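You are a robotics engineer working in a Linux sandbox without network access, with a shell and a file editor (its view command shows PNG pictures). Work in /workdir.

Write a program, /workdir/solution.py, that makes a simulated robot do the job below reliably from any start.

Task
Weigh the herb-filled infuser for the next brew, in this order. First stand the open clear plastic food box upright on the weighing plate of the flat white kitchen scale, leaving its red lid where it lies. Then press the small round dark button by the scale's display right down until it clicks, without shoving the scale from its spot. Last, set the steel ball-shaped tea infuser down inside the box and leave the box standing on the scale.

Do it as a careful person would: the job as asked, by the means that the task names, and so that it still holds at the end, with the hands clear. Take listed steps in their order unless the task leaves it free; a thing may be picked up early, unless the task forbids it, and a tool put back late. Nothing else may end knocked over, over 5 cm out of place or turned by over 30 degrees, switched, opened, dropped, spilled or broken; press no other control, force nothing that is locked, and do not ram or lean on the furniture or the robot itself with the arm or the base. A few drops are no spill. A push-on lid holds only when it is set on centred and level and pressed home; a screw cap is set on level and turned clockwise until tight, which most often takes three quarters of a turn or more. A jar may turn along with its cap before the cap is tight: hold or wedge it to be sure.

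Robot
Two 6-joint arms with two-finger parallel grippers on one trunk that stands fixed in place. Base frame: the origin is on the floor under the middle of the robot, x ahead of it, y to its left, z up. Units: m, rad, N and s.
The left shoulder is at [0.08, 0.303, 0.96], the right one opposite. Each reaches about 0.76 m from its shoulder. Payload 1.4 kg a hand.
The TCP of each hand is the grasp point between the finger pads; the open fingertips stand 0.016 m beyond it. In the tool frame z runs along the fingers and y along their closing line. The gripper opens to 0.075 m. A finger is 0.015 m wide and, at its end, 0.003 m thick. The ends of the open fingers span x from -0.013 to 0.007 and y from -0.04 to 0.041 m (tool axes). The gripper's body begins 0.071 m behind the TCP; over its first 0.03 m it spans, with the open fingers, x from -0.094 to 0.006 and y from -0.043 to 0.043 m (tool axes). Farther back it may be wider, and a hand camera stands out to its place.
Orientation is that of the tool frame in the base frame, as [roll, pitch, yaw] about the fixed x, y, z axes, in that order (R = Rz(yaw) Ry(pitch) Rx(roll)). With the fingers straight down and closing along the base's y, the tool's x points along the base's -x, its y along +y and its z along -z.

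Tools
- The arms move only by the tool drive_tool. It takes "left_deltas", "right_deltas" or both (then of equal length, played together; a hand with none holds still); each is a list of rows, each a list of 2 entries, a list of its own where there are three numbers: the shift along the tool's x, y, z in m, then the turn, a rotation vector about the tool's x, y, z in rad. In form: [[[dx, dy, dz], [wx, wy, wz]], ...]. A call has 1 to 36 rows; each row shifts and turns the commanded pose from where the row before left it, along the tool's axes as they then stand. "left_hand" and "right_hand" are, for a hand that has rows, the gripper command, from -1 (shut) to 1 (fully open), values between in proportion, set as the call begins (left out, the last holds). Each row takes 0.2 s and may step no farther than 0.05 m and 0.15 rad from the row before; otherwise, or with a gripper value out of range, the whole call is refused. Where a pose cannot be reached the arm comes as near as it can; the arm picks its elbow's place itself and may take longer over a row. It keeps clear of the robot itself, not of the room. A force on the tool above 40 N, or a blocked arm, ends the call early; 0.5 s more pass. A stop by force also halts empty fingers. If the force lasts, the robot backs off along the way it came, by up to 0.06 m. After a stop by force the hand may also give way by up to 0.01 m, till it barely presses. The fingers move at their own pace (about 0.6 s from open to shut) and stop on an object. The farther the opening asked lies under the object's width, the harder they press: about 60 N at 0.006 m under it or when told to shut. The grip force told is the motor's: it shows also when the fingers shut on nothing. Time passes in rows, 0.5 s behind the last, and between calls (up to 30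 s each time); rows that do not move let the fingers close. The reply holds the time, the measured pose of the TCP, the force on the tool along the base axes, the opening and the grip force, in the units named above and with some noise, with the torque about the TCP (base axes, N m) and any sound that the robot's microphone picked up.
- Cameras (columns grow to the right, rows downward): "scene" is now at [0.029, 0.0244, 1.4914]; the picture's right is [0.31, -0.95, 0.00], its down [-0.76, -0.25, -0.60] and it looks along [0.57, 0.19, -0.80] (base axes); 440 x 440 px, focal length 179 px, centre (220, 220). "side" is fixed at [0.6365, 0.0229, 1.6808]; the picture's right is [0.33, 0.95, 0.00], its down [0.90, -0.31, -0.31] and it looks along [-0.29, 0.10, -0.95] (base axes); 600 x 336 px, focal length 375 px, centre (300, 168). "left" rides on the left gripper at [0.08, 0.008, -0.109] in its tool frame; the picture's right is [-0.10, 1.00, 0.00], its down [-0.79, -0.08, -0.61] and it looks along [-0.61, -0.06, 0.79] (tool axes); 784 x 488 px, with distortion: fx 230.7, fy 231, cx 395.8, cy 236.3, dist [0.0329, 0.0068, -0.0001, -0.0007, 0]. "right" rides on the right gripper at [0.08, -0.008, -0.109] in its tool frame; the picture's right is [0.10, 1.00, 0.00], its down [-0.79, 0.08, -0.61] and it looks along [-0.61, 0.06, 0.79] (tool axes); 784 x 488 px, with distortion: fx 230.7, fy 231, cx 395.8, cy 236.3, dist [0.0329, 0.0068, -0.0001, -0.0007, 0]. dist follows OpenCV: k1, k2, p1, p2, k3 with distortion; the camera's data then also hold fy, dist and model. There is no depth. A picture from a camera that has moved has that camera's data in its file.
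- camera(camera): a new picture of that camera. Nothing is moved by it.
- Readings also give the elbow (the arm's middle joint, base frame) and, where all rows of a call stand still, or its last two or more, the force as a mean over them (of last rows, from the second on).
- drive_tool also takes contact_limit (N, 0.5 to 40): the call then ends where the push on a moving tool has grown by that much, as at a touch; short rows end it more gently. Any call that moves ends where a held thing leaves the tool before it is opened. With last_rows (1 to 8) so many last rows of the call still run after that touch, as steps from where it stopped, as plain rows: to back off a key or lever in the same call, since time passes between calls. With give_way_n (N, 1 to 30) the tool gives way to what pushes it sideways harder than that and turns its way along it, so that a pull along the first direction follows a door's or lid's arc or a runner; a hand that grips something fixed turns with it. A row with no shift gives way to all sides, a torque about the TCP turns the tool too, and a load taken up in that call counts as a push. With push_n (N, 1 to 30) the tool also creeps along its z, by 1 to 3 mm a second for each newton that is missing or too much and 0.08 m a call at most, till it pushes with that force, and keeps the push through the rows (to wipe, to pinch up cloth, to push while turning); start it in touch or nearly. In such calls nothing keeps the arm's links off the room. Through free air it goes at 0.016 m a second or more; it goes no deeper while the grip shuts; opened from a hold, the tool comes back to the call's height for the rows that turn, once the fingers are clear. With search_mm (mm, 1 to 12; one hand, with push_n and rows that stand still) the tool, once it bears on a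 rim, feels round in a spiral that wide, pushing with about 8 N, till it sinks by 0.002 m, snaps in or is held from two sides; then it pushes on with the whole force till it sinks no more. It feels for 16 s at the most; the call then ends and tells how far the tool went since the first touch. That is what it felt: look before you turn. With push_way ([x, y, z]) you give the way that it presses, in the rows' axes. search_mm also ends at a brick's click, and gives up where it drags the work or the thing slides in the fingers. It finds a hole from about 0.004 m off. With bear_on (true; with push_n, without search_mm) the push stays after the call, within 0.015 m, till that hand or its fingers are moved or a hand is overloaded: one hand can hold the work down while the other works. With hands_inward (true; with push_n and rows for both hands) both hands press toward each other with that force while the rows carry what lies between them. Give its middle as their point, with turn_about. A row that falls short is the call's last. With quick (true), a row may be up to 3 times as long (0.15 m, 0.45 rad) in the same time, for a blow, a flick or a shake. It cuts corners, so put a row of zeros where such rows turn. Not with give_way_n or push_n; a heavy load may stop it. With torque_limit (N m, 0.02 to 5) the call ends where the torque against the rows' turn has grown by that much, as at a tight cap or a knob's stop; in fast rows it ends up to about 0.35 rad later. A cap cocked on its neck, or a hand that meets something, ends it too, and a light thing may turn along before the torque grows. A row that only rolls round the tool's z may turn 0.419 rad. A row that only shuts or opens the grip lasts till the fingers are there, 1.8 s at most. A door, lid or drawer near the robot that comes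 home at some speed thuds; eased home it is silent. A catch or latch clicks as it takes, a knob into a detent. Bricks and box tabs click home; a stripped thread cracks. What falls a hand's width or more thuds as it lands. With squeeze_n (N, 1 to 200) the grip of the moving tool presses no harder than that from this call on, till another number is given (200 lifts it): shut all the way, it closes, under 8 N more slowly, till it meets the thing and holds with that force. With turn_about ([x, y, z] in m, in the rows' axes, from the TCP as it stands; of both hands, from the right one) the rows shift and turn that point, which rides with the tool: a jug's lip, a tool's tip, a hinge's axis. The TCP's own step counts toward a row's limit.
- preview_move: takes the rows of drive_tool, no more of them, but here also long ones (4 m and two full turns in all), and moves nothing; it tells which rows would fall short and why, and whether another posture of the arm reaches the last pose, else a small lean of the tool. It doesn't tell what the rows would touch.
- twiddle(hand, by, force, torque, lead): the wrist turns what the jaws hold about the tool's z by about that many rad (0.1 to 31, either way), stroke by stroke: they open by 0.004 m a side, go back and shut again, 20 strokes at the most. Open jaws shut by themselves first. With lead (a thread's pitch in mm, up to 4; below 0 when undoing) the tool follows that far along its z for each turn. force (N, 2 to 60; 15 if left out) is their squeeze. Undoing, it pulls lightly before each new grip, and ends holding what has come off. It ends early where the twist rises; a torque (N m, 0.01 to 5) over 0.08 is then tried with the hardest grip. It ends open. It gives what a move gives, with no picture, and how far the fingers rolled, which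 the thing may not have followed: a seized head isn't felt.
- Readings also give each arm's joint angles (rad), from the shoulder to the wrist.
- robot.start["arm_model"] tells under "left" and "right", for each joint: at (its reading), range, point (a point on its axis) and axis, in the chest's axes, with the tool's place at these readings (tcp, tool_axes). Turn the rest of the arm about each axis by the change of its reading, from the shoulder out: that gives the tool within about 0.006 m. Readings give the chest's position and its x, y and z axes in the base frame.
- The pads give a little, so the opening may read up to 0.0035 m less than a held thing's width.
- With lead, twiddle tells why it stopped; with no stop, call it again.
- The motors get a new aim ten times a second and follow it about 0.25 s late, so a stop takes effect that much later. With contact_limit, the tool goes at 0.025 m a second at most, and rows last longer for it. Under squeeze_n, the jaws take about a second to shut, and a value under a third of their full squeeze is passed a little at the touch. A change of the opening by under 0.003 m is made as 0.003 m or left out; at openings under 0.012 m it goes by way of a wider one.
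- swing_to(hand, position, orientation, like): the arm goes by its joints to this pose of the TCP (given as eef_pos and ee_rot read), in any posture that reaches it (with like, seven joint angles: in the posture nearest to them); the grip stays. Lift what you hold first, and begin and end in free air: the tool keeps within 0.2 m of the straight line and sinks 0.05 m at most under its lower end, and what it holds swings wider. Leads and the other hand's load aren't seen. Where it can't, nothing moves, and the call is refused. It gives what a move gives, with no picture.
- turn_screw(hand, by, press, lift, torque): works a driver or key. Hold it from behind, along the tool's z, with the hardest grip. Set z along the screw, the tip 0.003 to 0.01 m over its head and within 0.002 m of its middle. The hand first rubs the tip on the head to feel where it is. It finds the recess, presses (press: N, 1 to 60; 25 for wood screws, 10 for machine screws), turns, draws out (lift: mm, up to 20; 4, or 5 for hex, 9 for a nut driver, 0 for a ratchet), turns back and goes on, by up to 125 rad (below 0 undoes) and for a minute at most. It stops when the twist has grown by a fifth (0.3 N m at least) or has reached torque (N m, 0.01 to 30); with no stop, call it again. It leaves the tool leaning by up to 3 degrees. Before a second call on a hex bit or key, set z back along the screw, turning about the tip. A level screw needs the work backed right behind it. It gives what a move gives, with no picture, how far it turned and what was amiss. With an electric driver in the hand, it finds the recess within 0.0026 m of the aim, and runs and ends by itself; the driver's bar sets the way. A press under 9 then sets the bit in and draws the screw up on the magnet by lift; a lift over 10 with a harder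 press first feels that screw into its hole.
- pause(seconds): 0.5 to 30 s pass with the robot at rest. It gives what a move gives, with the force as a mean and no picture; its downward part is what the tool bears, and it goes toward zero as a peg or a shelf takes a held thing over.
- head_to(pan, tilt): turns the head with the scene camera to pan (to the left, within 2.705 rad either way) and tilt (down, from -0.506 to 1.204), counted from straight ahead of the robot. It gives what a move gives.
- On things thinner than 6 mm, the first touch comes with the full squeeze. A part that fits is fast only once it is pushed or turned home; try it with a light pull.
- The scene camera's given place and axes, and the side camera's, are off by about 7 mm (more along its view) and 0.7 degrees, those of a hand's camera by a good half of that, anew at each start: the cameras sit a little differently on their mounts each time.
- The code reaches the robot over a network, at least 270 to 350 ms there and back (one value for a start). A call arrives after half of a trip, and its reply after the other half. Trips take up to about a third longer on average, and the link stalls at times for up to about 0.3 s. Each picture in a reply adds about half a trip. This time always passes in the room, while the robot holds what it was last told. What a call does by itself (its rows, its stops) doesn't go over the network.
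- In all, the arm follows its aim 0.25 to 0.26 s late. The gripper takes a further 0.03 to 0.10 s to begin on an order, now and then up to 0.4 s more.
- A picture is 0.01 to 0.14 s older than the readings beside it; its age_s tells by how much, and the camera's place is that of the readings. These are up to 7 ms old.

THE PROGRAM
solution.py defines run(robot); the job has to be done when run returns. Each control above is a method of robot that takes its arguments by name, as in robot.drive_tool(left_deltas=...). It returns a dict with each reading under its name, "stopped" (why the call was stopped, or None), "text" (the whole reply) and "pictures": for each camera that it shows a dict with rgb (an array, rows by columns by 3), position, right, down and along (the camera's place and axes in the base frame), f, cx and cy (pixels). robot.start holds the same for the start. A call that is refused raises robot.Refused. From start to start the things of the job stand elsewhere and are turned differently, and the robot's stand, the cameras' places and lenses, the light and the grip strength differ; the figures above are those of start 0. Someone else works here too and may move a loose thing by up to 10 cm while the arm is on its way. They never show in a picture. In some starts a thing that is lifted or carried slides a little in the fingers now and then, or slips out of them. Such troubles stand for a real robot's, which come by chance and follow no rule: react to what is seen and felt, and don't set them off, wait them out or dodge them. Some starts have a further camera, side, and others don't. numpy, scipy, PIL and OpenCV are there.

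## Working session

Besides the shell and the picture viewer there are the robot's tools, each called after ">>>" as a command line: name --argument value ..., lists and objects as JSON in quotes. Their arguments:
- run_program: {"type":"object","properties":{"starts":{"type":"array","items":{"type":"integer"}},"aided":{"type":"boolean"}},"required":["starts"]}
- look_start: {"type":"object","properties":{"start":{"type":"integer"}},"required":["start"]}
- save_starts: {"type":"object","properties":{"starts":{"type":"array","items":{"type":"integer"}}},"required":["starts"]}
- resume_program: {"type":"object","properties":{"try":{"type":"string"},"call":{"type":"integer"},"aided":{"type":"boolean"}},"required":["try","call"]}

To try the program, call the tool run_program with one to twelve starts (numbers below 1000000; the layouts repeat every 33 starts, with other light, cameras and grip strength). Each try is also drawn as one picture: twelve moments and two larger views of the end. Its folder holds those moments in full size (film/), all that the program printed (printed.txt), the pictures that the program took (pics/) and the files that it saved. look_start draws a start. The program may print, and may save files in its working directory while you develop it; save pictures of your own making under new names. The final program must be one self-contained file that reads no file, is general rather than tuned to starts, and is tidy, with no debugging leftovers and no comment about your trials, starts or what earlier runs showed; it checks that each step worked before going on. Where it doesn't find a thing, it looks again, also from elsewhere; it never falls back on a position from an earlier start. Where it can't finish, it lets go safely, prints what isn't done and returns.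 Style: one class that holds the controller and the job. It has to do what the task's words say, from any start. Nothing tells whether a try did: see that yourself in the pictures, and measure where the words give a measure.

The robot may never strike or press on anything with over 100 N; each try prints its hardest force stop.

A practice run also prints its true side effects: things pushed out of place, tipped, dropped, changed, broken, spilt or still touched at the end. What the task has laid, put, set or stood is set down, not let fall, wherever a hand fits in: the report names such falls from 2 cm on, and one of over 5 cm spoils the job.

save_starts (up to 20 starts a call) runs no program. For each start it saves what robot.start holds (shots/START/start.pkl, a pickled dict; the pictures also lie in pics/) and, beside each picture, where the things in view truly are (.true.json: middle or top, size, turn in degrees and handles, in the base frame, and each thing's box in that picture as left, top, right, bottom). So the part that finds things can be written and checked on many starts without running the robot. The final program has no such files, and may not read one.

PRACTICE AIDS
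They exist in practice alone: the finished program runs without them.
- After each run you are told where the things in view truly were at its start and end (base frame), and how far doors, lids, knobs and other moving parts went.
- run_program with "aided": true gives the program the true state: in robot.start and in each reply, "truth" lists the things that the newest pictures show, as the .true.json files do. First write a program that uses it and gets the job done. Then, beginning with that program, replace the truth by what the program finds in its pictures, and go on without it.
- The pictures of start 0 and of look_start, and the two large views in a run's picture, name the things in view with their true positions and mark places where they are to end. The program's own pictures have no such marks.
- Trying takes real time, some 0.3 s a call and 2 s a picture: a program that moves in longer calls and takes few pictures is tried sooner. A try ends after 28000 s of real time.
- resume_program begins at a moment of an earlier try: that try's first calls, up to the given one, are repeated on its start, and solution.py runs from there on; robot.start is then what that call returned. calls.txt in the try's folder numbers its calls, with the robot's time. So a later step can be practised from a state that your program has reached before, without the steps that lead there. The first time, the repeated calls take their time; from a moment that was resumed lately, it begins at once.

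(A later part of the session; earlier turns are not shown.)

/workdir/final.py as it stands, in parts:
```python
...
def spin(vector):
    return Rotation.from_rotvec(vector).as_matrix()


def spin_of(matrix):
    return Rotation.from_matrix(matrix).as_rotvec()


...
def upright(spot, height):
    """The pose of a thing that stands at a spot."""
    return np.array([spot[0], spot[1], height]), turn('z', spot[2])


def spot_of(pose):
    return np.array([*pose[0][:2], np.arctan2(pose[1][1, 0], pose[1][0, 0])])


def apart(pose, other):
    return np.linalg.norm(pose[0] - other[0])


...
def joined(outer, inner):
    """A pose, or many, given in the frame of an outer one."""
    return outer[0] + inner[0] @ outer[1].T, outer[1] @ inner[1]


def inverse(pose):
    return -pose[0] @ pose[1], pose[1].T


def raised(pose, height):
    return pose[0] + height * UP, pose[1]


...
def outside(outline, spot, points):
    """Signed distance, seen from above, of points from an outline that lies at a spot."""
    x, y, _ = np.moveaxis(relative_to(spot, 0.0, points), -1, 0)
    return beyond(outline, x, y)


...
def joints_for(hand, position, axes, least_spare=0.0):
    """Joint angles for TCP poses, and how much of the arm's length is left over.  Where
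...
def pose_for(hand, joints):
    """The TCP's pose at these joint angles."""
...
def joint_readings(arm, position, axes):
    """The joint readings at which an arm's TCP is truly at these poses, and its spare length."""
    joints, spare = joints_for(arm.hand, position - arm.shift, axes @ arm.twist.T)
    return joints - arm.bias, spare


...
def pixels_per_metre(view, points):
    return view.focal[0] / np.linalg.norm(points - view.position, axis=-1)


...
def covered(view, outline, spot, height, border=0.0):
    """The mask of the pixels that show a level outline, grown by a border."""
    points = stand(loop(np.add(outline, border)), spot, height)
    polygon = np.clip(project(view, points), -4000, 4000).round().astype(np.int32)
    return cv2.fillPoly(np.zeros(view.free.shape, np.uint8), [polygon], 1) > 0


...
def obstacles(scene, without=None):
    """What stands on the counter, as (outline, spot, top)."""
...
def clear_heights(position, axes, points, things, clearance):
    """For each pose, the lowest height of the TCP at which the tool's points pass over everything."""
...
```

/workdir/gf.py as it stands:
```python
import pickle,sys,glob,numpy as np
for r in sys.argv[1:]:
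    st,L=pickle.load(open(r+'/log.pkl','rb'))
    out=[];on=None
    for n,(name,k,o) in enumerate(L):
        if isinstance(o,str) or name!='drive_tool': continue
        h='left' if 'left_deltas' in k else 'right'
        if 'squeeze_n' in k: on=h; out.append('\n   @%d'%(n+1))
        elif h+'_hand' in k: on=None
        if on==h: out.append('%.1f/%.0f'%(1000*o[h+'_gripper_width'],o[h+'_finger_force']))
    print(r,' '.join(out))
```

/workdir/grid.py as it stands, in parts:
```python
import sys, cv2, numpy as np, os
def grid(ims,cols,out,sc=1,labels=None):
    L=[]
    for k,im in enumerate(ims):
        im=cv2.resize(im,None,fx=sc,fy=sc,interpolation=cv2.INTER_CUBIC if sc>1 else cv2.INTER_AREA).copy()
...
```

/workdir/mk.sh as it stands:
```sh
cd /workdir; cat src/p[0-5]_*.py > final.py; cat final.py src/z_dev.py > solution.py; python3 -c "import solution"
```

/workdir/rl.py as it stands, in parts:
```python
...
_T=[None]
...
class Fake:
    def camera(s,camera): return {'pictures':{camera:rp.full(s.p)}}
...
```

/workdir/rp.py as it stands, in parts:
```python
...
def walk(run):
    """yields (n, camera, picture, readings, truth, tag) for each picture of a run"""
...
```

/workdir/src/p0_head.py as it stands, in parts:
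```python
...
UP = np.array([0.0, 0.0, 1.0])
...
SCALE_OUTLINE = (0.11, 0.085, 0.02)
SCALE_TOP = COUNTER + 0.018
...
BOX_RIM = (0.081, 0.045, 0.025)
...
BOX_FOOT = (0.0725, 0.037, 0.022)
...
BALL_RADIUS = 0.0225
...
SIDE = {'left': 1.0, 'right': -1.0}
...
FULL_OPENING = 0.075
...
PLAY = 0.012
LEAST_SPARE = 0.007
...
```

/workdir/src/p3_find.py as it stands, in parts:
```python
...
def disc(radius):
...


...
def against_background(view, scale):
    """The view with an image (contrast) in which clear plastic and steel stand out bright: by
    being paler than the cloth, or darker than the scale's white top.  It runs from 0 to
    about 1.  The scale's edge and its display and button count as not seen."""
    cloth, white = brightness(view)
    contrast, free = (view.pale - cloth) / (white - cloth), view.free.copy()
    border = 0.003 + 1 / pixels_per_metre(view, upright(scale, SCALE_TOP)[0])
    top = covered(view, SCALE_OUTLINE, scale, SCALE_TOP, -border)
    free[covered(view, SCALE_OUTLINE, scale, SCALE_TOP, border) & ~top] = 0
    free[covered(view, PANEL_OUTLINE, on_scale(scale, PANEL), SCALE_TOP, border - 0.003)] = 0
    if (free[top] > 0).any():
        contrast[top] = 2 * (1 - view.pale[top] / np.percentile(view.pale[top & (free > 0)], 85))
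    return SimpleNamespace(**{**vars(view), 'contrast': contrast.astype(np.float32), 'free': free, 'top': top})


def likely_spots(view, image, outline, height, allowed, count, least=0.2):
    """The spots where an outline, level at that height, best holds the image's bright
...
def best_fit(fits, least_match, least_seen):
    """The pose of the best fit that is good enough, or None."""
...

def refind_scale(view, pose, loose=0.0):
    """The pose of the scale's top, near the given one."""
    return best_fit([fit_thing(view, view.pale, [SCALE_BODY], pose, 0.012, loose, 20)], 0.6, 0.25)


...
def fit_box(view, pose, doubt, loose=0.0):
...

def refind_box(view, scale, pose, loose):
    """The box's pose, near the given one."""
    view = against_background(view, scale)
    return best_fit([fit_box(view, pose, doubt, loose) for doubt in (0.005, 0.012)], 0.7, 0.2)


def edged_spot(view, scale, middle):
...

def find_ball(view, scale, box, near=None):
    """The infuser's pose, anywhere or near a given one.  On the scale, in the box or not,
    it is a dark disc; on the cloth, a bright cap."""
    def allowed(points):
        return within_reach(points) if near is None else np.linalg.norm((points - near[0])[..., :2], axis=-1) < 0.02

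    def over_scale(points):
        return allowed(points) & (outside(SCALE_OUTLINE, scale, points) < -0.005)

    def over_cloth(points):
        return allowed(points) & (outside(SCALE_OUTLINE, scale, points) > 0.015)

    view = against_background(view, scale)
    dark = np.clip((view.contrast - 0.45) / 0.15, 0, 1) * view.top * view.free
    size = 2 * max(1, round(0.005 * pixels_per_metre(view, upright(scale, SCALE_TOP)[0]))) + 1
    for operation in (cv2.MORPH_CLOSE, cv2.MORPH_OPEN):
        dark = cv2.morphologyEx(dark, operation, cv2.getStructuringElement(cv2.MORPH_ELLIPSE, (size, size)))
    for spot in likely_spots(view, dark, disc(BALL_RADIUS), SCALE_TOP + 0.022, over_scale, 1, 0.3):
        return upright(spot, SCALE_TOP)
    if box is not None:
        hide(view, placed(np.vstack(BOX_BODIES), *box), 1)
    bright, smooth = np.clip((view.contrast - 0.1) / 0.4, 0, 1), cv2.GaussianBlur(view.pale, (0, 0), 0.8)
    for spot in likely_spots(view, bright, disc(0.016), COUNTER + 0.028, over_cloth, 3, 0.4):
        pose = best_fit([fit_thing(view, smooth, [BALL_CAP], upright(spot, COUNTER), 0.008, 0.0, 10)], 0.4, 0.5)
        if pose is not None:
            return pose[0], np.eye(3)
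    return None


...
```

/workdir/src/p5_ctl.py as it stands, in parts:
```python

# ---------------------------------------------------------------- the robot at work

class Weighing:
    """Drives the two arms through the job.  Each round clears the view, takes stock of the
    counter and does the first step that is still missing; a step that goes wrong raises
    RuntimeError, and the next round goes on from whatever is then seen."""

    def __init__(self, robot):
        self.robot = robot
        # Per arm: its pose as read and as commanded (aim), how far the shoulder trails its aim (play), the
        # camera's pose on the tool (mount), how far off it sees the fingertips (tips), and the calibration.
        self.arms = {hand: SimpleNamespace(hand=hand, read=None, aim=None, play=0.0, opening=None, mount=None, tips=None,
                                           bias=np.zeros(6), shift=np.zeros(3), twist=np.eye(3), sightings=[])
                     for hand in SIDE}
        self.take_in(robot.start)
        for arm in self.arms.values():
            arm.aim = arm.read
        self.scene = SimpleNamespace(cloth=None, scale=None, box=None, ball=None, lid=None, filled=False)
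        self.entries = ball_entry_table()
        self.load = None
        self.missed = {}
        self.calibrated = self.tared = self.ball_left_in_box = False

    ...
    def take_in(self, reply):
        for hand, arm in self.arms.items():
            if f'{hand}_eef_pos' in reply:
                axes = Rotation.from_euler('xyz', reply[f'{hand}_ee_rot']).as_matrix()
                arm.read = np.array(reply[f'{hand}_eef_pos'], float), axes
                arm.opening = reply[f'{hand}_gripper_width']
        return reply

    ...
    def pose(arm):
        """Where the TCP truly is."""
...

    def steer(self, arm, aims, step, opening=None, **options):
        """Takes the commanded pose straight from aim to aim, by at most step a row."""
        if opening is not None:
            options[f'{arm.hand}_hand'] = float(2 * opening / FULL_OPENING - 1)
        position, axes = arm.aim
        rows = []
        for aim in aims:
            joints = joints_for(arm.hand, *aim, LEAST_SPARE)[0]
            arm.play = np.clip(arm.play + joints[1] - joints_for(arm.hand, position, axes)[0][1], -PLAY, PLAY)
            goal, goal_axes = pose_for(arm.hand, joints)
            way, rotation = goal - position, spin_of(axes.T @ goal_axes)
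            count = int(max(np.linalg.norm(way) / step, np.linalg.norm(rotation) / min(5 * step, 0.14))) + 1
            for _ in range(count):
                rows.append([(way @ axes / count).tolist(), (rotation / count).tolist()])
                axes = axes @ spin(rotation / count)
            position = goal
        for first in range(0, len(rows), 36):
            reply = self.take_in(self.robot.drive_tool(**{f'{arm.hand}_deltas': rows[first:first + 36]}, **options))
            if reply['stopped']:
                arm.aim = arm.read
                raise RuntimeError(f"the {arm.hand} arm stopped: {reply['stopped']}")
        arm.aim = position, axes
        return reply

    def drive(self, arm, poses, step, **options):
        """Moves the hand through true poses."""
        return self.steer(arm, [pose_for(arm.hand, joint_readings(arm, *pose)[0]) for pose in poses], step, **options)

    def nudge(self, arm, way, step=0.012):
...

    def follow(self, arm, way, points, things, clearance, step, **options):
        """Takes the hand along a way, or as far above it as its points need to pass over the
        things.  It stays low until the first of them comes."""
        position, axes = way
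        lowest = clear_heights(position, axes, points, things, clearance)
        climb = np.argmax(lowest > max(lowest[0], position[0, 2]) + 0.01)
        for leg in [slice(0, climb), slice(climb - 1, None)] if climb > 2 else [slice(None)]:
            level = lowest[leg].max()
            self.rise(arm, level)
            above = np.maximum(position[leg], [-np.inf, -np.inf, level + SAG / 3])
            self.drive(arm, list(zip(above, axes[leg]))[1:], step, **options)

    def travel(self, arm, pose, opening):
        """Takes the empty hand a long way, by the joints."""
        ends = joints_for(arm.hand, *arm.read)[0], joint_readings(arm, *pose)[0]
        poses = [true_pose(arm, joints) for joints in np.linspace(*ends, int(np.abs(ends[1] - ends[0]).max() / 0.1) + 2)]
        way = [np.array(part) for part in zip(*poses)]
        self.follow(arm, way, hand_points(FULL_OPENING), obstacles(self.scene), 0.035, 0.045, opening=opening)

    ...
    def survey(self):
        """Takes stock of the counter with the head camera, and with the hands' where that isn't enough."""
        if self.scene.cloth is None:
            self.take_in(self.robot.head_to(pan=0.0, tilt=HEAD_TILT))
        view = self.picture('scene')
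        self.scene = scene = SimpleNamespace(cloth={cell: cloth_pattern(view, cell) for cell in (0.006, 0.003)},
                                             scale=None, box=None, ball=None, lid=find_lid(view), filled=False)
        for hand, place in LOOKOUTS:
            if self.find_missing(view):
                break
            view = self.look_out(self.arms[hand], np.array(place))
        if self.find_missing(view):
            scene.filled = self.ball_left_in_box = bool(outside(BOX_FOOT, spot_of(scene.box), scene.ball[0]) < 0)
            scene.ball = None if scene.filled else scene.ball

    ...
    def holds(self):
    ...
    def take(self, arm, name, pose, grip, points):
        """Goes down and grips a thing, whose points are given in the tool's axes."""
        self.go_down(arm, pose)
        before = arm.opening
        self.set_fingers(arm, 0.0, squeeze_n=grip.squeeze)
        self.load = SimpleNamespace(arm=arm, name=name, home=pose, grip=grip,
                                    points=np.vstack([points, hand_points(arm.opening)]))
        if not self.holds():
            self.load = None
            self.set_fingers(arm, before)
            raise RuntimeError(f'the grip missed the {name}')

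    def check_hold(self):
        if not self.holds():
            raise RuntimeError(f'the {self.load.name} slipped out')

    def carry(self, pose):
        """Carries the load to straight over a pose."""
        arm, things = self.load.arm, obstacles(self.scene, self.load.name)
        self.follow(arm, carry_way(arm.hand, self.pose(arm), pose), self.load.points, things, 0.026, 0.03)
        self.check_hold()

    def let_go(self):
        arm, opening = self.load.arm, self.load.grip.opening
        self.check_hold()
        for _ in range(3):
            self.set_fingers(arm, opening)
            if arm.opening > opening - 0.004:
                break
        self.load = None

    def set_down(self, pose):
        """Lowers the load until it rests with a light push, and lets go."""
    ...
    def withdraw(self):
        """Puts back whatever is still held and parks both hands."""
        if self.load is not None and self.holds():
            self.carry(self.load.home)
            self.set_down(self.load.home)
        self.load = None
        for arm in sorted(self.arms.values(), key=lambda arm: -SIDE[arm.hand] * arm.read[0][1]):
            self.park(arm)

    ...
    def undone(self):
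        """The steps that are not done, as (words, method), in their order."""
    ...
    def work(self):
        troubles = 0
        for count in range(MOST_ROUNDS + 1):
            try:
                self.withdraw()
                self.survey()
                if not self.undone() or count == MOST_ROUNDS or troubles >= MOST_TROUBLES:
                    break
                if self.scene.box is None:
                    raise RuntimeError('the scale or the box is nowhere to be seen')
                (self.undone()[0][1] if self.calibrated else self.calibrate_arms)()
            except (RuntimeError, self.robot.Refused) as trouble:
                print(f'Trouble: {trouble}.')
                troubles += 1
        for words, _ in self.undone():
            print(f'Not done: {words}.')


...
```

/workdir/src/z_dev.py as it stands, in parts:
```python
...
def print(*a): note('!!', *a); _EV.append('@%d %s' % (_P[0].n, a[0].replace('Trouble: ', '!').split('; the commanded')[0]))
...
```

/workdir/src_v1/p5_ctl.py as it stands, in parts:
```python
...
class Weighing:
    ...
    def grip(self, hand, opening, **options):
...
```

```bash
cd /workdir && python3 - <<'E'
p='src/p3_find.py'; s=open(p).read()
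old=s[s.index("    dark = np.clip((view.contrast - 0.45)"):s.index("        return upright(spot, SCALE_TOP)\n    if box is not None:")]
new='''    for spot in likely_spots(view, blots_on_scale(view, scale), disc(BALL_RADIUS), SCALE_TOP + 0.022, over_scale, 1, 0.42):
'''
s=s.replace(old,new)
s=s.replace('''def find_ball(view, scale, box, near=None):
    """The infuser's pose, anywhere or near a given one.  On the scale, in the box or not,
    it is a dark disc; on the cloth, a bright cap."""
''','''def blots_on_scale(view, scale):
    """An image of where the scale's top is much darker or brighter than round about."""
    density = pixels_per_metre(view, upright(scale, SCALE_TOP)[0])
    top = covered(view, SCALE_OUTLINE, scale, SCALE_TOP, -0.006 - 2 / density) & (view.free > 0)
    level = np.where(top, view.pale, np.median(view.pale[top]) if top.any() else 0).astype(np.uint8)
    round_about = cv2.medianBlur(level, 2 * min(round(0.04 * density), 60) + 1)
    return np.clip((np.abs((level + 1.0) / (round_about + 1.0) - 1) - 0.08) / 0.22, 0, 1).astype(np.float32) * top


def find_ball(view, scale, box, near=None):
    """The infuser's pose, anywhere or near a given one.  On the scale, in the box or not,
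    it is a dark disc with a highlight; on the cloth, a bright cap."""
''')
s=s.replace("'free': free, 'top': top})","'free': free})")
s=s.replace("0.012, loose, 20)], 0.6, 0.25)","0.012, loose, 20)], 0.6, 0.15)")
s=s.replace('''def refind_box(view, scale, pose, loose):
    """The box's pose, near the given one."""
    view = against_background(view, scale)
    return best_fit([fit_box(view, pose, doubt, loose) for doubt in (0.005, 0.012)], 0.7, 0.2)
''','''def refind_box(view, scale, pose, loose):
    """The box's pose, near the given one.  Against the white scale less of its outline shows."""
    view = against_background(view, scale)
    fits = [fit_box(view, pose, doubt, loose) for doubt in (0.005, 0.012)]
    return best_fit(fits, 0.55 if outside(SCALE_OUTLINE, scale, pose[0]) < 0 else 0.7, 0.2)
''')
open(p,'w').write(s)
p='src/p5_ctl.py'; s=open(p).read()
s=s.replace("bool(outside(BOX_FOOT, spot_of(scene.box), scene.ball[0]) < 0)","bool(outside(BOX_RIM, spot_of(scene.box), scene.ball[0]) < 0)")
open(p,'w').write(s)
E
grep -n 'view.top' src/*.py; sh mk.sh; python3 gf.py runs/012_* | sed -E 's/( [0-9.]+\/[0-9]+)\1+/\1/g' | cut -c1-130 | paste -sd' ' | sed 's/runs\//\n/g; s/  */ /g' | cut -c1-330
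grep -h -E '^   # (box|scale|button|ball) ' runs/012_*/trace.txt | grep -v 's1.00 m1.00' | awk '{print $2, $(NF-1), $NF}' | sort | awk '{k=$1; m=substr($3,2)+0; s=substr($2,2)+0; if($3 ~ /^m/){n[k]++; if(!(k in lo)||m<lo[k])lo[k]=m; if(m<0.8)c[k]++}} END{for(k in n)print k,n[k],lo[k],c[k]}'
```

```text
012_start10 @25 6.4/33 6.4/32 6.4/33 6.4/32 6.4/33 6.4/32 6.4/33 6.4/32 6.4/33 6.4/32 6.4/33 @59 6.4/33 6.4/32 6.4/33 6.4/32 @114 44.0/25 44.0/26 44.0/25 44.0/26 44.0/25 44.0/26 44.0/25 
012_start12 @23 6.5/34 6.3/33 6.3/34 6.3/33 @67 43.6/26 43.6/25 43.6/26 
012_start13 @25 6.7/46 6.3/46 6.7/27 6.7/28 6.7/27 @70 43.7/22 43.7/21 43.7/22 43.7/21 43.7/22 
012_start14 @25 6.5/43 6.1/41 6.1/42 6.1/43 @67 43.9/26 43.9/25 43.9/26 43.9/25 43.9/26 43.9/25 43.9/26 43.9/25 
012_start16 @26 6.3/48 6.3/49 6.3/48 @67 43.5/22 43.5/21 43.5/22 
012_start18 @23 6.7/32 6.4/31 6.4/32 6.4/31 6.4/32 6.4/31 6.4/32 @64 43.5/25 43.5/24 43.5/26 43.5/25 43.5/24 43.5/25 
012_start2 @23 6.7/17 6.1/52 6.1/51 6.1/52 6.1/51 6.1/52 6.1/51 @66 43.8/23 43.8/22 43.8/23 43.8/22 43.8/23 43.8/22 43.8/23 
012_start3 @28 6.4/34 6.4/33 6.4/34 @68 43.6/26 43.6/27 43.6/26 43.6/25 43.6/26 
012_start4 @25 6.5/47 6.2/45 6.2/46 6.2/45 6.2/46 6.2/45 @72 43.5/22 43.5/21 43.5/22 43.5/21 43.5/22 43.5/21 
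012_start5 @24 6.6/33 6.4/19 5.1/18 5.1/19 5.1/18 5.1/19 5.1/18 5.1/19 @68 44.0/26 
012_start7 @25 6.6/33 5.9/31 5.9/30 5.9/31 5.9/30 @70 43.7/25 43.7/26 43.7/25 43.7/26 43.7/25 
012_start8 @26 6.5/32 6.5/31 6.5/32 6.5/31 6.5/32 @67 43.9/25 43.9/24 @98 43.9/25
ball 39 0.6 28
scale 71 0.81 
box 52 0.65 1
```

```bash
cd /workdir && cat > solution.py <<'E'
import numpy as np
from scipy.spatial.transform import Rotation
def run(robot):
    def show(tag,o):
        T=robot.camera(camera='left')['truth']
        print(tag,o['clock'],o['left_gripper_width'],o['left_finger_force'],o['left_eef_pos'][2],o['left_ft_force'],o['stopped'],[(t['centre'],t.get('tilt')) for t in T if 'box' in t['name']])
    o=robot.start
    A=Rotation.from_euler('xyz',o['left_ee_rot']).as_matrix()
    for k in range(4):
        o=robot.drive_tool(left_deltas=[[(np.array([0,0,-0.009])@A).tolist(),[0,0,0]]]*2); show('down',o)
    o=robot.drive_tool(left_deltas=[[[0,0,0],[0,0,0]]],left_hand=0.07); show('open',o)
    o=robot.drive_tool(left_deltas=[[(np.array([0,0,0.012])@A).tolist(),[0,0,0]]]*6); show('up',o)
E
```

```text
(no output)
```

>>> resume_program --try "010_start6" --call 31 --aided true

```text
start 6: the program ran to its end; ended at 84 s after 12 calls; force stops 0; side effects: none; picture: runs/013_start6/film.png
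truly, at the start (base frame, m): food box middle [0.564, 0.318, 0.732], turned 100.0 degrees; kitchen scale pan top [0.697, 0.031, 0.72], turned -65.0 degrees; kitchen scale tare button middle [0.627, -0.064, 0.721], slid to -0.0 (shut 0.0, open 0.002); steel tea infuser middle [0.375, -0.124, 0.72], turned -89.0 degrees; kitchen scale middle [0.681, 0.023, 0.711], turned -65.0 degrees
truly, at the end (base frame, m): food box middle [0.592, 0.265, 0.732], turned 108.0 degrees; kitchen scale pan top [0.697, 0.031, 0.72], turned -65.0 degrees; kitchen scale tare button middle [0.627, -0.064, 0.721], slid to -0.0 (shut 0.0, open 0.002); steel tea infuser middle [0.375, -0.124, 0.72], turned -89.0 degrees; kitchen scale middle [0.681, 0.023, 0.711], turned -65.0 degrees; lid middle [0.77, 0.25, 0.72], turned -90.0 degrees
truly, parts that move: kitchen scale tare button slides from 0 (shut) to 2 (open) mm: -0 at the start, -0 to -0 on the way, -0 at the end; second counter drawer slides from 0 (shut) to 415 (open) mm: 0 at the start, 0 to 0 on the way, 0 at the end
down 72.8 0.0084 15.1 0.8198 [0.7, 0.5, 1.4] None [([0.563, 0.268, 0.755], 34)]
down 74.7 0.008 17.1 0.8044 [5.4, 2.5, 0.8] None [([0.575, 0.262, 0.745], 23)]
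down 76.9 0.0066 17.7 0.783 [-3.5, -0.6, 2.1] None [([0.586, 0.266, 0.736], 2)]
down 78.6 0.0066 16.0 0.7771 [-4.7, -0.9, 5.4] None [([0.592, 0.265, 0.733], 1)]
open 80.4 0.0406 0.1 0.7721 [0.5, 0.6, 1.7] None [([0.592, 0.265, 0.732], 0)]
up 82.9 0.0406 0.1 0.8238 [-2.5, 0.0, -2.7] None [([0.592, 0.265, 0.732], 0)]
```

```bash
cd /workdir && python3 - <<'E'
p='src/p5_ctl.py'; s=open(p).read()
s=s.replace('''        self.arms = {hand: SimpleNamespace(hand=hand, read=None, aim=None, play=0.0, opening=None, mount=None, tips=None,
                                           bias=np.zeros(6), shift=np.zeros(3), twist=np.eye(3), sightings=[])
                     for hand in SIDE}
''','''        self.arms = {hand: SimpleNamespace(hand=hand, read=None, aim=None, play=0.0, opening=None, squeeze=None,
                                           mount=None, tips=None, sightings=[],
                                           bias=np.zeros(6), shift=np.zeros(3), twist=np.eye(3))
                     for hand in SIDE}
''')
s=s.replace('''                arm.opening = reply[f'{hand}_gripper_width']
''','''                arm.opening, arm.squeeze = reply[f'{hand}_gripper_width'], reply[f'{hand}_finger_force']
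''')
old=s[s.index('    def steer(self'):s.index('    def drive(self')]
new='''    def steer(self, arm, aims, step, opening=None):
        """Takes the commanded pose straight from aim to aim, by at most step a row.  With a
        load it goes in short calls, and feels after each whether the load still sits."""
        fingers = {} if opening is None else finger_command(arm.hand, opening)
        poses = [arm.aim]
        for aim in aims:
            poses += steps_to(poses[-1], pose_for(arm.hand, joints_for(arm.hand, *aim, LEAST_SPARE)[0]), step)
        most = 36 if self.load is None else 7
        for first in range(0, len(poses) - 1, most):
            part = poses[first:first + most + 1]
            reply = self.take_in(self.robot.drive_tool(**{f'{arm.hand}_deltas': rows_through(part)}, **fingers))
            for change in np.diff([joints_for(arm.hand, *pose)[0][1] for pose in part]):
                arm.play = np.clip(arm.play + change, -PLAY, PLAY)
            arm.aim = arm.read if reply['stopped'] else part[-1]
            if self.load is not None:
                self.check_hold()
            if reply['stopped']:
                raise RuntimeError(f"the {arm.hand} arm {reply['stopped']}")
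        return reply

'''
s=s.replace(old,new)
s=s.replace('''    def drive(self, arm, poses, step, **options):
        """Moves the hand through true poses."""
        return self.steer(arm, [pose_for(arm.hand, joint_readings(arm, *pose)[0]) for pose in poses], step, **options)
''','''    def drive(self, arm, poses, step, opening=None):
        """Moves the hand through true poses."""
        self.steer(arm, [pose_for(arm.hand, joint_readings(arm, *pose)[0]) for pose in poses], step, opening)
''')
s=s.replace('''        options[f'{arm.hand}_hand'] = float(2 * opening / FULL_OPENING - 1)
        self.take_in(self.robot.drive_tool(**{f'{arm.hand}_deltas': [[[0.0] * 3, [0.0] * 3]]}, **options))
''','''        still = {f'{arm.hand}_deltas': [[[0.0] * 3, [0.0] * 3]]}
        self.take_in(self.robot.drive_tool(**still, **finger_command(arm.hand, opening), **options))
''')
s=s.replace("def follow(self, arm, way, points, things, clearance, step, **options):","def follow(self, arm, way, points, things, clearance, step, opening=None):")
s=s.replace("axes[leg]))[1:], step, **options)","axes[leg]))[1:], step, opening)")
s=s.replace("0.035, 0.045, opening=opening)","0.035, 0.045, opening)")
s=s.replace('''        self.load = SimpleNamespace(arm=arm, name=name, home=pose, grip=grip,
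''','''        self.load = SimpleNamespace(arm=arm, name=name, home=pose, grip=grip, width=arm.opening, slid=False,
''')
old=s[s.index('    def check_hold(self'):s.index('    def carry(self')]
new='''    def check_hold(self):
        """Notices a load that is gone or has slid.  One that has slid hangs lower, and is
        to be put down on the spot if nothing tall stands there."""
        load, arm = self.load, self.load.arm
        if not self.holds():
            self.load = None
            raise RuntimeError(f'the {load.name} slipped out')
        load.width = min(load.width, arm.opening)
        if not load.slid and (arm.opening > load.width + 0.0015 or arm.squeeze < 5):
            load.slid = True
            position, axes = self.pose(arm)
            rest = clear_heights(position[None], axes[None], load.points, obstacles(self.scene, load.name), 0.0)[0]
            if rest < load.home[0][2] + 0.028:
                load.home = np.append(position[:2], rest), axes
            else:
                load.points = load.points - 0.055 * UP @ axes
            load.home = raised(load.home, 0.015)
            raise RuntimeError(f'the {load.name} slid in the fingers')

'''
s=s.replace(old,new)
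s=s.replace('''0.026, 0.03)
        self.check_hold()
''','''0.026, 0.03)
''')
s=s.replace('''        arm, opening = self.load.arm, self.load.grip.opening
        self.check_hold()
''','''        arm, opening = self.load.arm, self.load.grip.opening
''')
s=s.replace('''        if self.load is not None and self.holds():
            self.carry(self.load.home)
            self.set_down(self.load.home)
        self.load = None
''','''        if self.load is not None:
            self.carry(self.load.home)
            self.set_down(self.load.home)
''')
s=s.replace('''# ---------------------------------------------------------------- the robot at work

''','''# ---------------------------------------------------------------- the robot at work

def finger_command(hand, opening):
    return {f'{hand}_hand': float(2 * opening / FULL_OPENING - 1)}


def steps_to(start, end, step):
    """Poses in even steps from one, which is left out, straight to another."""
    rotation = spin_of(start[1].T @ end[1])
    count = int(max(apart(start, end) / step, np.linalg.norm(rotation) / min(5 * step, 0.14))) + 1
    return [(start[0] + part * (end[0] - start[0]), start[1] @ spin(part * rotation))
            for part in np.linspace(0, 1, count + 1)[1:]]


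def rows_through(poses):
    """The rows of drive_tool that lead from each pose to the next."""
    moves = [joined(inverse(pose), following) for pose, following in zip(poses, poses[1:])]
    return [[shift.tolist(), spin_of(rotation).tolist()] for shift, rotation in moves]


''')
open(p,'w').write(s)
E
sh mk.sh; python3 - <<'E'
import pickle
st,L=pickle.load(open('/workdir/runs/010_start6/log.pkl','rb'))
print(L[31][2]['stopped']); print([k for k in st if 'force' in k])
E
sed -n '/def follow/,/def travel/p' src/p5_ctl.py
```

```text
stopped in row 16 (left hand): the held thing left the tool; the commanded pose is now the measured one
['left_ft_force', 'left_finger_force', 'right_ft_force', 'right_finger_force']
    def follow(self, arm, way, points, things, clearance, step, opening=None):
        """Takes the hand along a way, or as far above it as its points need to pass over the
        things.  It stays low until the first of them comes."""
        position, axes = way
        lowest = clear_heights(position, axes, points, things, clearance)
        climb = np.argmax(lowest > max(lowest[0], position[0, 2]) + 0.01)
        for leg in [slice(0, climb), slice(climb - 1, None)] if climb > 2 else [slice(None)]:
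            level = lowest[leg].max()
            self.rise(arm, level)
            above = np.maximum(position[leg], [-np.inf, -np.inf, level + SAG / 3])
            self.drive(arm, list(zip(above, axes[leg]))[1:], step, opening)

    def travel(self, arm, pose, opening):
```

```bash
cd /workdir && python3 - <<'E'
p='src/p5_ctl.py'; s=open(p).read()
s=s.replace('''        for words, _ in self.undone():
            print''','''        if self.load is not None:
            self.let_go()
        for words, _ in self.undone():
            print''')
open(p,'w').write(s)
E
sh mk.sh
```

```text
(no output)
```

>>> run_program --starts '[6,19,34,36,39,42,44,45,48,49,72,105]' --aided true

```text
start 6: the program ran to its end; ended at 177 s after 92 calls; force stops 0; side effects: none; picture: runs/014_start6/film.png
truly, at the start (base frame, m): food box middle [0.564, 0.318, 0.732], turned 100.0 degrees; kitchen scale pan top [0.697, 0.031, 0.72], turned -65.0 degrees; kitchen scale tare button middle [0.627, -0.064, 0.721], slid to -0.0 (shut 0.0, open 0.002); steel tea infuser middle [0.375, -0.124, 0.72], turned -89.0 degrees; kitchen scale middle [0.681, 0.023, 0.711], turned -65.0 degrees
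truly, at the end (base frame, m): food box middle [0.686, 0.032, 0.75], turned 139.0 degrees; kitchen scale pan top [0.697, 0.031, 0.72], turned -65.0 degrees; kitchen scale tare button middle [0.627, -0.064, 0.721], slid to -0.0 (shut 0.0, open 0.002); steel tea infuser middle [0.724, 0.006, 0.742], turned -51.0 degrees; kitchen scale middle [0.681, 0.023, 0.711], turned -65.0 degrees
truly, parts that move: kitchen scale tare button slides from 0 (shut) to 2 (open) mm: -0 at the start, -0 to 2 on the way, -0 at the end; top counter drawer slides from 0 (shut) to 415 (open) mm: 0 at the start, 0 to 0 on the way, 0 at the end; second counter drawer slides from 0 (shut) to 415 (open) mm: 0 at the start, 0 to 0 on the way, 0 at the end; third counter drawer slides from 0 (shut) to 415 (open) mm: 0 at the start, 0 to 0 on the way, 0 at the end; left stock cupboard door turns from 0 (shut) to 108 (open) degrees: 0 at the start, 0 to 0 on the way, 0 at the end
calls 92 t 177 cpu 19 | BOX-l c7, BALL-l c3, unloc@76, unloc@81

start 19: the program ran to its end; ended at 180 s after 97 calls; force stops 0; side effects: none; picture: runs/014_start19/film.png
truly, at the start (base frame, m): food box middle [0.448, 0.309, 0.732], turned -52.0 degrees; kitchen scale pan top [0.551, 0.027, 0.72], turned -86.0 degrees; kitchen scale tare button middle [0.451, -0.035, 0.721], slid to -0.0 (shut 0.0, open 0.002); steel tea infuser middle [0.577, -0.252, 0.72], turned -133.0 degrees; kitchen scale middle [0.533, 0.026, 0.711], turned -86.0 degrees
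truly, at the end (base frame, m): food box middle [0.556, 0.027, 0.75], turned -61.0 degrees; kitchen scale pan top [0.551, 0.027, 0.72], turned -86.0 degrees; kitchen scale tare button middle [0.451, -0.035, 0.721], slid to -0.0 (shut 0.0, open 0.002); steel tea infuser middle [0.565, 0.033, 0.743], turned -108.0 degrees; kitchen scale middle [0.533, 0.026, 0.711], turned -86.0 degrees
truly, parts that move: kitchen scale tare button slides from 0 (shut) to 2 (open) mm: -0 at the start, -0 to 2 on the way, -0 at the end; top counter drawer slides from 0 (shut) to 415 (open) mm: 0 at the start, 0 to 0 on the way, 0 at the end; second counter drawer slides from 0 (shut) to 415 (open) mm: 0 at the start, 0 to 0 on the way, 0 at the end; left stock cupboard door turns from 0 (shut) to 108 (open) degrees: 0 at the start, 0 to 0 on the way, 0 at the end
calls 97 t 180 cpu 21 | miss-BOX@4, miss-BOX@16, BOX-l c0, BALL-r c0

start 34: the program ran to its end; ended at 168 s after 94 calls; force stops 0; side effects: none; picture: runs/014_start34/film.png
truly, at the start (base frame, m): food box middle [0.574, 0.214, 0.732], turned 5.0 degrees; kitchen scale pan top [0.615, 0.038, 0.72], turned -72.0 degrees; kitchen scale tare button middle [0.533, -0.046, 0.721], slid to -0.0 (shut 0.0, open 0.002); steel tea infuser middle [0.418, -0.147, 0.72], turned -129.0 degrees; kitchen scale middle [0.598, 0.033, 0.711], turned -72.0 degrees
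truly, at the end (base frame, m): food box middle [0.615, 0.034, 0.75], turned -60.0 degrees; kitchen scale pan top [0.615, 0.038, 0.72], turned -72.0 degrees; kitchen scale tare button middle [0.533, -0.046, 0.721], slid to -0.0 (shut 0.0, open 0.002); steel tea infuser middle [0.626, 0.038, 0.743], turned -58.0 degrees; kitchen scale middle [0.598, 0.033, 0.711], turned -72.0 degrees
truly, parts that move: kitchen scale tare button slides from 0 (shut) to 2 (open) mm: -0 at the start, -0 to 2 on the way, -0 at the end; left stock cupboard door turns from 0 (shut) to 108 (open) degrees: 0 at the start, 0 to 0 on the way, 0 at the end; top counter drawer slides from 0 (shut) to 415 (open) mm: 0 at the start, 0 to 0 on the way, 0 at the end
calls 94 t 168 cpu 18 | BOX-l c2, BALL-l c1

start 36: the program ran to its end; ended at 162 s after 86 calls; force stops 0; side effects: none; picture: runs/014_start36/film.png
truly, at the start (base frame, m): food box middle [0.641, 0.235, 0.732], turned -151.0 degrees; kitchen scale pan top [0.593, -0.104, 0.72], turned -79.0 degrees; kitchen scale tare button middle [0.502, -0.179, 0.721], slid to -0.0 (shut 0.0, open 0.002); steel tea infuser middle [0.632, -0.336, 0.72], turned -171.0 degrees; kitchen scale middle [0.575, -0.108, 0.711], turned -79.0 degrees
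truly, at the end (base frame, m): food box middle [0.594, -0.11, 0.75], turned 120.0 degrees; kitchen scale pan top [0.593, -0.104, 0.72], turned -79.0 degrees; kitchen scale tare button middle [0.502, -0.179, 0.721], slid to -0.0 (shut 0.0, open 0.002); steel tea infuser middle [0.597, -0.107, 0.743], turned -148.0 degrees; kitchen scale middle [0.575, -0.108, 0.711], turned -79.0 degrees
truly, parts that move: kitchen scale tare button slides from 0 (shut) to 2 (open) mm: -0 at the start, -0 to 2 on the way, -0 at the end; top counter drawer slides from 0 (shut) to 415 (open) mm: 0 at the start, 0 to 0 on the way, 0 at the end; second counter drawer slides from 0 (shut) to 415 (open) mm: 0 at the start, 0 to 0 on the way, 0 at the end; left stock cupboard door turns from 0 (shut) to 108 (open) degrees: 0 at the start, 0 to 0 on the way, 0 at the end; right stock cupboard door turns from 0 (shut) to 108 (open) degrees: 0 at the start, 0 to 0 on the way, 0 at the end
calls 86 t 161 cpu 17 | BOX-l c2, BALL-r c0

start 39: the program ran to its end; ended at 187 s after 94 calls; force stops 0; side effects: none; picture: runs/014_start39/film.png
truly, at the start (base frame, m): food box middle [0.564, 0.318, 0.732], turned 100.0 degrees; kitchen scale pan top [0.697, 0.031, 0.72], turned -65.0 degrees; kitchen scale tare button middle [0.627, -0.064, 0.721], slid to -0.0 (shut 0.0, open 0.002); steel tea infuser middle [0.375, -0.124, 0.72], turned -89.0 degrees; kitchen scale middle [0.681, 0.023, 0.711], turned -65.0 degrees
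truly, at the end (base frame, m): food box middle [0.664, 0.031, 0.75], turned 131.0 degrees; kitchen scale pan top [0.697, 0.03, 0.72], turned -65.0 degrees; kitchen scale tare button middle [0.626, -0.064, 0.721], slid to -0.0 (shut 0.0, open 0.002); steel tea infuser middle [0.694, 0.008, 0.743], turned -26.0 degrees; kitchen scale middle [0.681, 0.023, 0.711], turned -65.0 degrees
truly, parts that move: kitchen scale tare button slides from 0 (shut) to 2 (open) mm: -0 at the start, -0 to 2 on the way, -0 at the end; second counter drawer slides from 0 (shut) to 415 (open) mm: 0 at the start, 0 to 0 on the way, 0 at the end; third counter drawer slides from 0 (shut) to 415 (open) mm: 0 at the start, 0 to 0 on the way, 0 at the end; left stock cupboard door turns from 0 (shut) to 108 (open) degrees: 0 at the start, 0 to 0 on the way, 0 at the end
calls 94 t 186 cpu 21 | unloc@8, BOX-l c10, miss-BOX@40, miss-BOX@60, BALL-l c4, unloc@81, unloc@84

start 42: the program ran to its end; ended at 186 s after 100 calls; force stops 0; side effects: none; picture: runs/014_start42/film.png
truly, at the start (base frame, m): food box middle [0.603, 0.249, 0.732], turned 80.0 degrees; kitchen scale pan top [0.601, 0.023, 0.72], turned -66.0 degrees; kitchen scale tare button middle [0.529, -0.07, 0.721], slid to -0.0 (shut 0.0, open 0.002); steel tea infuser middle [0.605, -0.217, 0.72], turned 58.0 degrees; kitchen scale middle [0.585, 0.016, 0.711], turned -66.0 degrees; blue bottle cap middle [0.506, 0.924, 0.862], turned -70.0 degrees; barrel plug middle [0.594, 0.768, 0.707], turned -65.0 degrees
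truly, at the end (base frame, m): food box middle [0.603, 0.022, 0.75], turned -9.0 degrees; kitchen scale pan top [0.601, 0.023, 0.72], turned -66.0 degrees; kitchen scale tare button middle [0.529, -0.07, 0.721], slid to -0.0 (shut 0.0, open 0.002); steel tea infuser middle [0.606, 0.028, 0.743], turned 104.0 degrees; kitchen scale middle [0.585, 0.016, 0.711], turned -66.0 degrees
truly, parts that move: kitchen scale tare button slides from 0 (shut) to 2 (open) mm: -0 at the start, -0 to 1.8 on the way, -0 at the end; top counter drawer slides from 0 (shut) to 415 (open) mm: 0 at the start, 0 to 0 on the way, 0 at the end; second counter drawer slides from 0 (shut) to 415 (open) mm: 0 at the start, 0 to 0 on the way, 0 at the end; left stock cupboard door turns from 0 (shut) to 108 (open) degrees: 0 at the start, 0 to 0 on the way, 0 at the end
calls 100 t 185 cpu 19 | BOX-l c2, unloc@19, miss-scale@19, BALL-r c1, miss-ball@65, @65 !the infuser is not where it was seen., BALL-r c2, unloc@90

start 44: the program ran to its end; ended at 181 s after 94 calls; force stops 0; side effects: none; picture: runs/014_start44/film.png
truly, at the start (base frame, m): food box middle [0.479, 0.155, 0.732], turned -123.0 degrees; kitchen scale pan top [0.667, -0.082, 0.72], turned -89.0 degrees; kitchen scale tare button middle [0.564, -0.139, 0.721], slid to -0.0 (shut 0.0, open 0.002); steel tea infuser middle [0.535, -0.361, 0.72], turned -65.0 degrees; kitchen scale middle [0.649, -0.082, 0.711], turned -89.0 degrees
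truly, at the end (base frame, m): food box middle [0.668, -0.081, 0.75], turned 160.0 degrees; kitchen scale pan top [0.667, -0.082, 0.72], turned -89.0 degrees; kitchen scale tare button middle [0.564, -0.139, 0.721], slid to -0.0 (shut 0.0, open 0.002); steel tea infuser middle [0.685, -0.073, 0.742], turned -2.0 degrees; kitchen scale middle [0.649, -0.082, 0.711], turned -89.0 degrees
truly, parts that move: kitchen scale tare button slides from 0 (shut) to 2 (open) mm: -0 at the start, -0 to 2 on the way, -0 at the end; top counter drawer slides from 0 (shut) to 415 (open) mm: 0 at the start, 0 to 0 on the way, 0 at the end; left stock cupboard door turns from 0 (shut) to 108 (open) degrees: 0 at the start, 0 to 0 on the way, 0 at the end; right stock cupboard door turns from 0 (shut) to 108 (open) degrees: 0 at the start, 0 to 0 on the way, 0 at the end
calls 94 t 180 cpu 18 | unloc@9, BOX-r c3, BALL-r c1

start 45: the program ran to its end; ended at 172 s after 87 calls; force stops 0; side effects: none; picture: runs/014_start45/film.png
truly, at the start (base frame, m): food box middle [0.491, 0.258, 0.732], turned 94.0 degrees; kitchen scale pan top [0.617, 0.016, 0.72], turned -90.0 degrees; kitchen scale tare button middle [0.513, -0.039, 0.721], slid to -0.0 (shut 0.0, open 0.002); steel tea infuser middle [0.468, -0.122, 0.72], turned -147.0 degrees; kitchen scale middle [0.599, 0.016, 0.711], turned -90.0 degrees; blue bottle cap middle [0.455, 0.924, 0.862], turned -70.0 degrees; barrel plug middle [0.543, 0.768, 0.707], turned -65.0 degrees; water bottle middle [0.455, 0.924, 0.783], turned -70.0 degrees
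truly, at the end (base frame, m): food box middle [0.607, 0.023, 0.75], turned 120.0 degrees; kitchen scale pan top [0.617, 0.016, 0.72], turned -90.0 degrees; kitchen scale tare button middle [0.513, -0.039, 0.721], slid to -0.0 (shut 0.0, open 0.002); steel tea infuser middle [0.614, 0.024, 0.743], turned -110.0 degrees; kitchen scale middle [0.599, 0.016, 0.711], turned -90.0 degrees
truly, parts that move: kitchen scale tare button slides from 0 (shut) to 2 (open) mm: -0 at the start, -0 to 2 on the way, -0 at the end; second counter drawer slides from 0 (shut) to 415 (open) mm: 0 at the start, 0 to 0 on the way, 0 at the end; left stock cupboard door turns from 0 (shut) to 108 (open) degrees: 0 at the start, 0 to 0 on the way, 0 at the end
calls 87 t 171 cpu 17 | BOX-l c3, BALL-l c1

start 48: the program ran to its end; ended at 185 s after 98 calls; force stops 0; side effects: none; picture: runs/014_start48/film.png
truly, at the start (base frame, m): food box middle [0.441, 0.231, 0.732], turned -5.0 degrees; kitchen scale pan top [0.695, -0.056, 0.72], turned -105.0 degrees; kitchen scale tare button middle [0.581, -0.082, 0.721], slid to -0.0 (shut 0.0, open 0.002); steel tea infuser middle [0.46, -0.231, 0.72], turned -160.0 degrees; kitchen scale middle [0.678, -0.051, 0.711], turned -105.0 degrees
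truly, at the end (base frame, m): food box middle [0.693, -0.063, 0.75], turned -50.0 degrees; kitchen scale pan top [0.695, -0.056, 0.72], turned -105.0 degrees; kitchen scale tare button middle [0.581, -0.082, 0.721], slid to -0.0 (shut 0.0, open 0.002); steel tea infuser middle [0.705, -0.058, 0.743], turned -136.0 degrees; kitchen scale middle [0.678, -0.051, 0.711], turned -105.0 degrees
truly, parts that move: kitchen scale tare button slides from 0 (shut) to 2 (open) mm: -0 at the start, -0 to 2 on the way, -0 at the end; left stock cupboard door turns from 0 (shut) to 108 (open) degrees: 0 at the start, 0 to 0 on the way, 0 at the end; right stock cupboard door turns from 0 (shut) to 108 (open) degrees: 0 at the start, 0 to 0 on the way, 0 at the end
calls 98 t 184 cpu 19 | BOX-r c7 short, unloc@20, miss-scale@20, BALL-r c3

start 49: the program ran to its end; ended at 171 s after 90 calls; force stops 0; side effects: none; picture: runs/014_start49/film.png
truly, at the start (base frame, m): food box middle [0.558, 0.234, 0.732], turned 149.0 degrees; kitchen scale pan top [0.618, 0.05, 0.72], turned -90.0 degrees; kitchen scale tare button middle [0.514, -0.005, 0.721], slid to -0.0 (shut 0.0, open 0.002); steel tea infuser middle [0.478, -0.281, 0.72], turned -134.0 degrees; kitchen scale middle [0.6, 0.05, 0.711], turned -90.0 degrees
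truly, at the end (base frame, m): food box middle [0.609, 0.041, 0.75], turned 121.0 degrees; kitchen scale pan top [0.618, 0.05, 0.72], turned -90.0 degrees; kitchen scale tare button middle [0.514, -0.005, 0.721], slid to -0.0 (shut 0.0, open 0.002); steel tea infuser middle [0.621, 0.045, 0.743], turned -106.0 degrees; kitchen scale middle [0.6, 0.05, 0.711], turned -90.0 degrees
truly, parts that move: kitchen scale tare button slides from 0 (shut) to 2 (open) mm: -0 at the start, -0 to 2 on the way, -0 at the end; left stock cupboard door turns from 0 (shut) to 108 (open) degrees: 0 at the start, 0 to 0 on the way, 0 at the end; top counter drawer slides from 0 (shut) to 415 (open) mm: 0 at the start, 0 to 0 on the way, 0 at the end; right stock cupboard door turns from 0 (shut) to 108 (open) degrees: 0 at the start, 0 to 0 on the way, 0 at the end
calls 90 t 170 cpu 18 | BOX-l c4, BALL-r c2

start 72: the program ran to its end; ended at 186 s after 98 calls; force stops 0; side effects: none; picture: runs/014_start72/film.png
truly, at the start (base frame, m): food box middle [0.564, 0.318, 0.732], turned 100.0 degrees; kitchen scale pan top [0.697, 0.031, 0.72], turned -65.0 degrees; kitchen scale tare button middle [0.627, -0.064, 0.721], slid to -0.0 (shut 0.0, open 0.002); steel tea infuser middle [0.375, -0.124, 0.72], turned -89.0 degrees; kitchen scale middle [0.681, 0.023, 0.711], turned -65.0 degrees
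truly, at the end (base frame, m): food box middle [0.673, 0.034, 0.75], turned 139.0 degrees; kitchen scale pan top [0.697, 0.031, 0.72], turned -65.0 degrees; kitchen scale tare button middle [0.627, -0.064, 0.721], slid to -0.0 (shut 0.0, open 0.002); steel tea infuser middle [0.7, 0.022, 0.743], turned -27.0 degrees; kitchen scale middle [0.681, 0.023, 0.711], turned -65.0 degrees
truly, parts that move: kitchen scale tare button slides from 0 (shut) to 2 (open) mm: -0 at the start, -0 to 2 on the way, -0 at the end; second counter drawer slides from 0 (shut) to 415 (open) mm: 0 at the start, 0 to 0 on the way, 0 at the end; third counter drawer slides from 0 (shut) to 415 (open) mm: 0 at the start, 0 to 0 on the way, 0 at the end; left stock cupboard door turns from 0 (shut) to 108 (open) degrees: 0 at the start, 0 to 0 on the way, 0 at the end
calls 98 t 185 cpu 19 | unloc@8, BOX-l c8, BALL-l c3, unloc@86

start 105: the program ran to its end; ended at 173 s after 91 calls; force stops 0; side effects: none; picture: runs/014_start105/film.png
truly, at the start (base frame, m): food box middle [0.564, 0.318, 0.732], turned 100.0 degrees; kitchen scale pan top [0.697, 0.031, 0.72], turned -65.0 degrees; kitchen scale tare button middle [0.627, -0.064, 0.721], slid to -0.0 (shut 0.0, open 0.002); steel tea infuser middle [0.375, -0.124, 0.72], turned -89.0 degrees; kitchen scale middle [0.681, 0.023, 0.711], turned -65.0 degrees
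truly, at the end (base frame, m): food box middle [0.674, 0.019, 0.75], turned 129.0 degrees; kitchen scale pan top [0.697, 0.03, 0.72], turned -65.0 degrees; kitchen scale tare button middle [0.626, -0.064, 0.721], slid to -0.0 (shut 0.0, open 0.002); steel tea infuser middle [0.701, -0.002, 0.743], turned -25.0 degrees; kitchen scale middle [0.681, 0.023, 0.711], turned -65.0 degrees
truly, parts that move: kitchen scale tare button slides from 0 (shut) to 2 (open) mm: -0 at the start, -0 to 1 on the way, -0 at the end; second counter drawer slides from 0 (shut) to 415 (open) mm: 0 at the start, 0 to 0 on the way, 0 at the end; third counter drawer slides from 0 (shut) to 415 (open) mm: 0 at the start, 0 to 0 on the way, 0 at the end; left stock cupboard door turns from 0 (shut) to 108 (open) degrees: 0 at the start, 0 to 0 on the way, 0 at the end
calls 91 t 172 cpu 18 | BOX-l c8, BALL-l c4, unloc@76
```

```bash
cd /workdir && for s in 105 42; do sed -n '/goal button/,/right_hand.: 1.0\|left_hand.: 1.0/p' runs/014_start$s/trace.txt | cut -c1-110; grep -B4 'goal button' runs/014_start$s/trace.txt | cut -c1-150; done
cat > t4.py <<'E'
from rl import *
from grid import grid
import re
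ims=[];lab=[]
for run in sys.argv[1:]:
    tr=open(f'runs/{run}/trace.txt').read()
    nb=int(re.findall(r'(\d+) camera \w+\n(?:   .*\n)*?   # goal button',tr)[-1])
    for n,c,p,rd,T in rp.walk(run):
        if n==nb: ims.append(cv2.imread(p['file'])[:330,150:650]); lab.append(run)
grid(ims,3,'/tmp/a.png',.8,lab)
E
python3 t4.py 014_start105 014_start42 014_start39 014_start72 014_start48 014_start36
```

```text
   # goal button [627, -67, 737] t43
50 r t=104 n2 d13  p=[627, -67, 750] t44 sp45 F=[0, 1, 2] w=0.0/42
51 r t=104 n1 d4  p=[626, -67, 744] t44 sp45 F=[-1, 0, 2] w=0.0/41
52 r t=105 n1 d3  p=[626, -68, 742] t44 sp45 F=[-2, -1, 2] w=0.0/41
53 r t=106 n1 d3  p=[627, -68, 740] t44 sp45 F=[-4, 0, 2] w=0.0/41
54 r t=107 n1 d3  p=[627, -67, 739] t44 sp44 F=[-9, -4, 4] w=0.0/42
55 r t=108 n1 d3  p=[629, -66, 739] t44 sp45 F=[-4, 0, 4] w=0.0/41 heard: click
56 r t=110 n4 d14  p=[638, -63, 737] t46 sp42 F=[-3, -2, 5] w=0.0/41
57 r t=113 n11 d128  p=[622, -71, 828] t42 sp40 F=[2, 1, -2] w=0.0/42
58 r t=119 n24 d682 {'right_hand': 1.0} p=[244, -531, 990] t4 sp109 F=[0, 0, 0] w=74.9/0
49 camera right
   T box [674, 19, 750] 129.0 0; infuser [375, -124, 720] -89.0 0; scale [681, 23, 711] -65.0 0;
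   # located [-1, 3, 0] [-0.  -0.2 -0.1]
   # button [634, -64, 723] y26 l0.0 s1.00 m1.00
   # goal button [627, -67, 737] t43
   # goal button [535, -77, 739] t18
48 r t=99 n2 d14  p=[533, -78, 750] t18 sp52 F=[-11, -5, 2] w=0.0/35
49 r t=100 n1 d3  p=[537, -76, 748] t18 sp49 F=[-11, -5, 2] w=0.0/34
50 r t=101 n2 d12  p=[538, -77, 749] t18 sp49 F=[1, 1, -2] w=0.0/35
51 r t=102 n1 d3  p=[538, -77, 749] t18 sp49 F=[4, 1, 0] w=0.0/34
52 r t=103 n1 d3  p=[535, -78, 744] t18 sp52 F=[6, 4, -2] w=0.0/35
53 r t=104 n1 d3  p=[537, -77, 744] t18 sp52 F=[3, 2, 0] w=0.0/35
54 r t=105 n1 d3  p=[537, -76, 743] t19 sp52 F=[4, 2, 0] w=0.0/35
55 r t=106 n1 d3  p=[537, -77, 742] t19 sp53 F=[6, 2, 1] w=0.0/35 heard: click
56 r t=108 n4 d14  p=[537, -77, 740] t19 sp54 F=[-2, -1, 4] w=0.0/35
57 r t=110 n10 d112  p=[533, -80, 827] t18 sp42 F=[-7, -3, -3] w=0.0/35
58 r t=116 n22 d622 {'right_hand': 1.0} p=[239, -521, 992] t2 sp108 F=[6, -4, 3] w=74.5/0
47 camera right
   T box [603, 22, 750] -9.0 0; infuser [605, -217, 720] 58.0 0; scale [585, 16, 711] -66.0 0;
   # located [1, 0, 0] [ 0.  -0.   0.1]
   # button [536, -77, 723] y24 l0.0 s1.00 m1.00
   # goal button [535, -77, 739] t18
```

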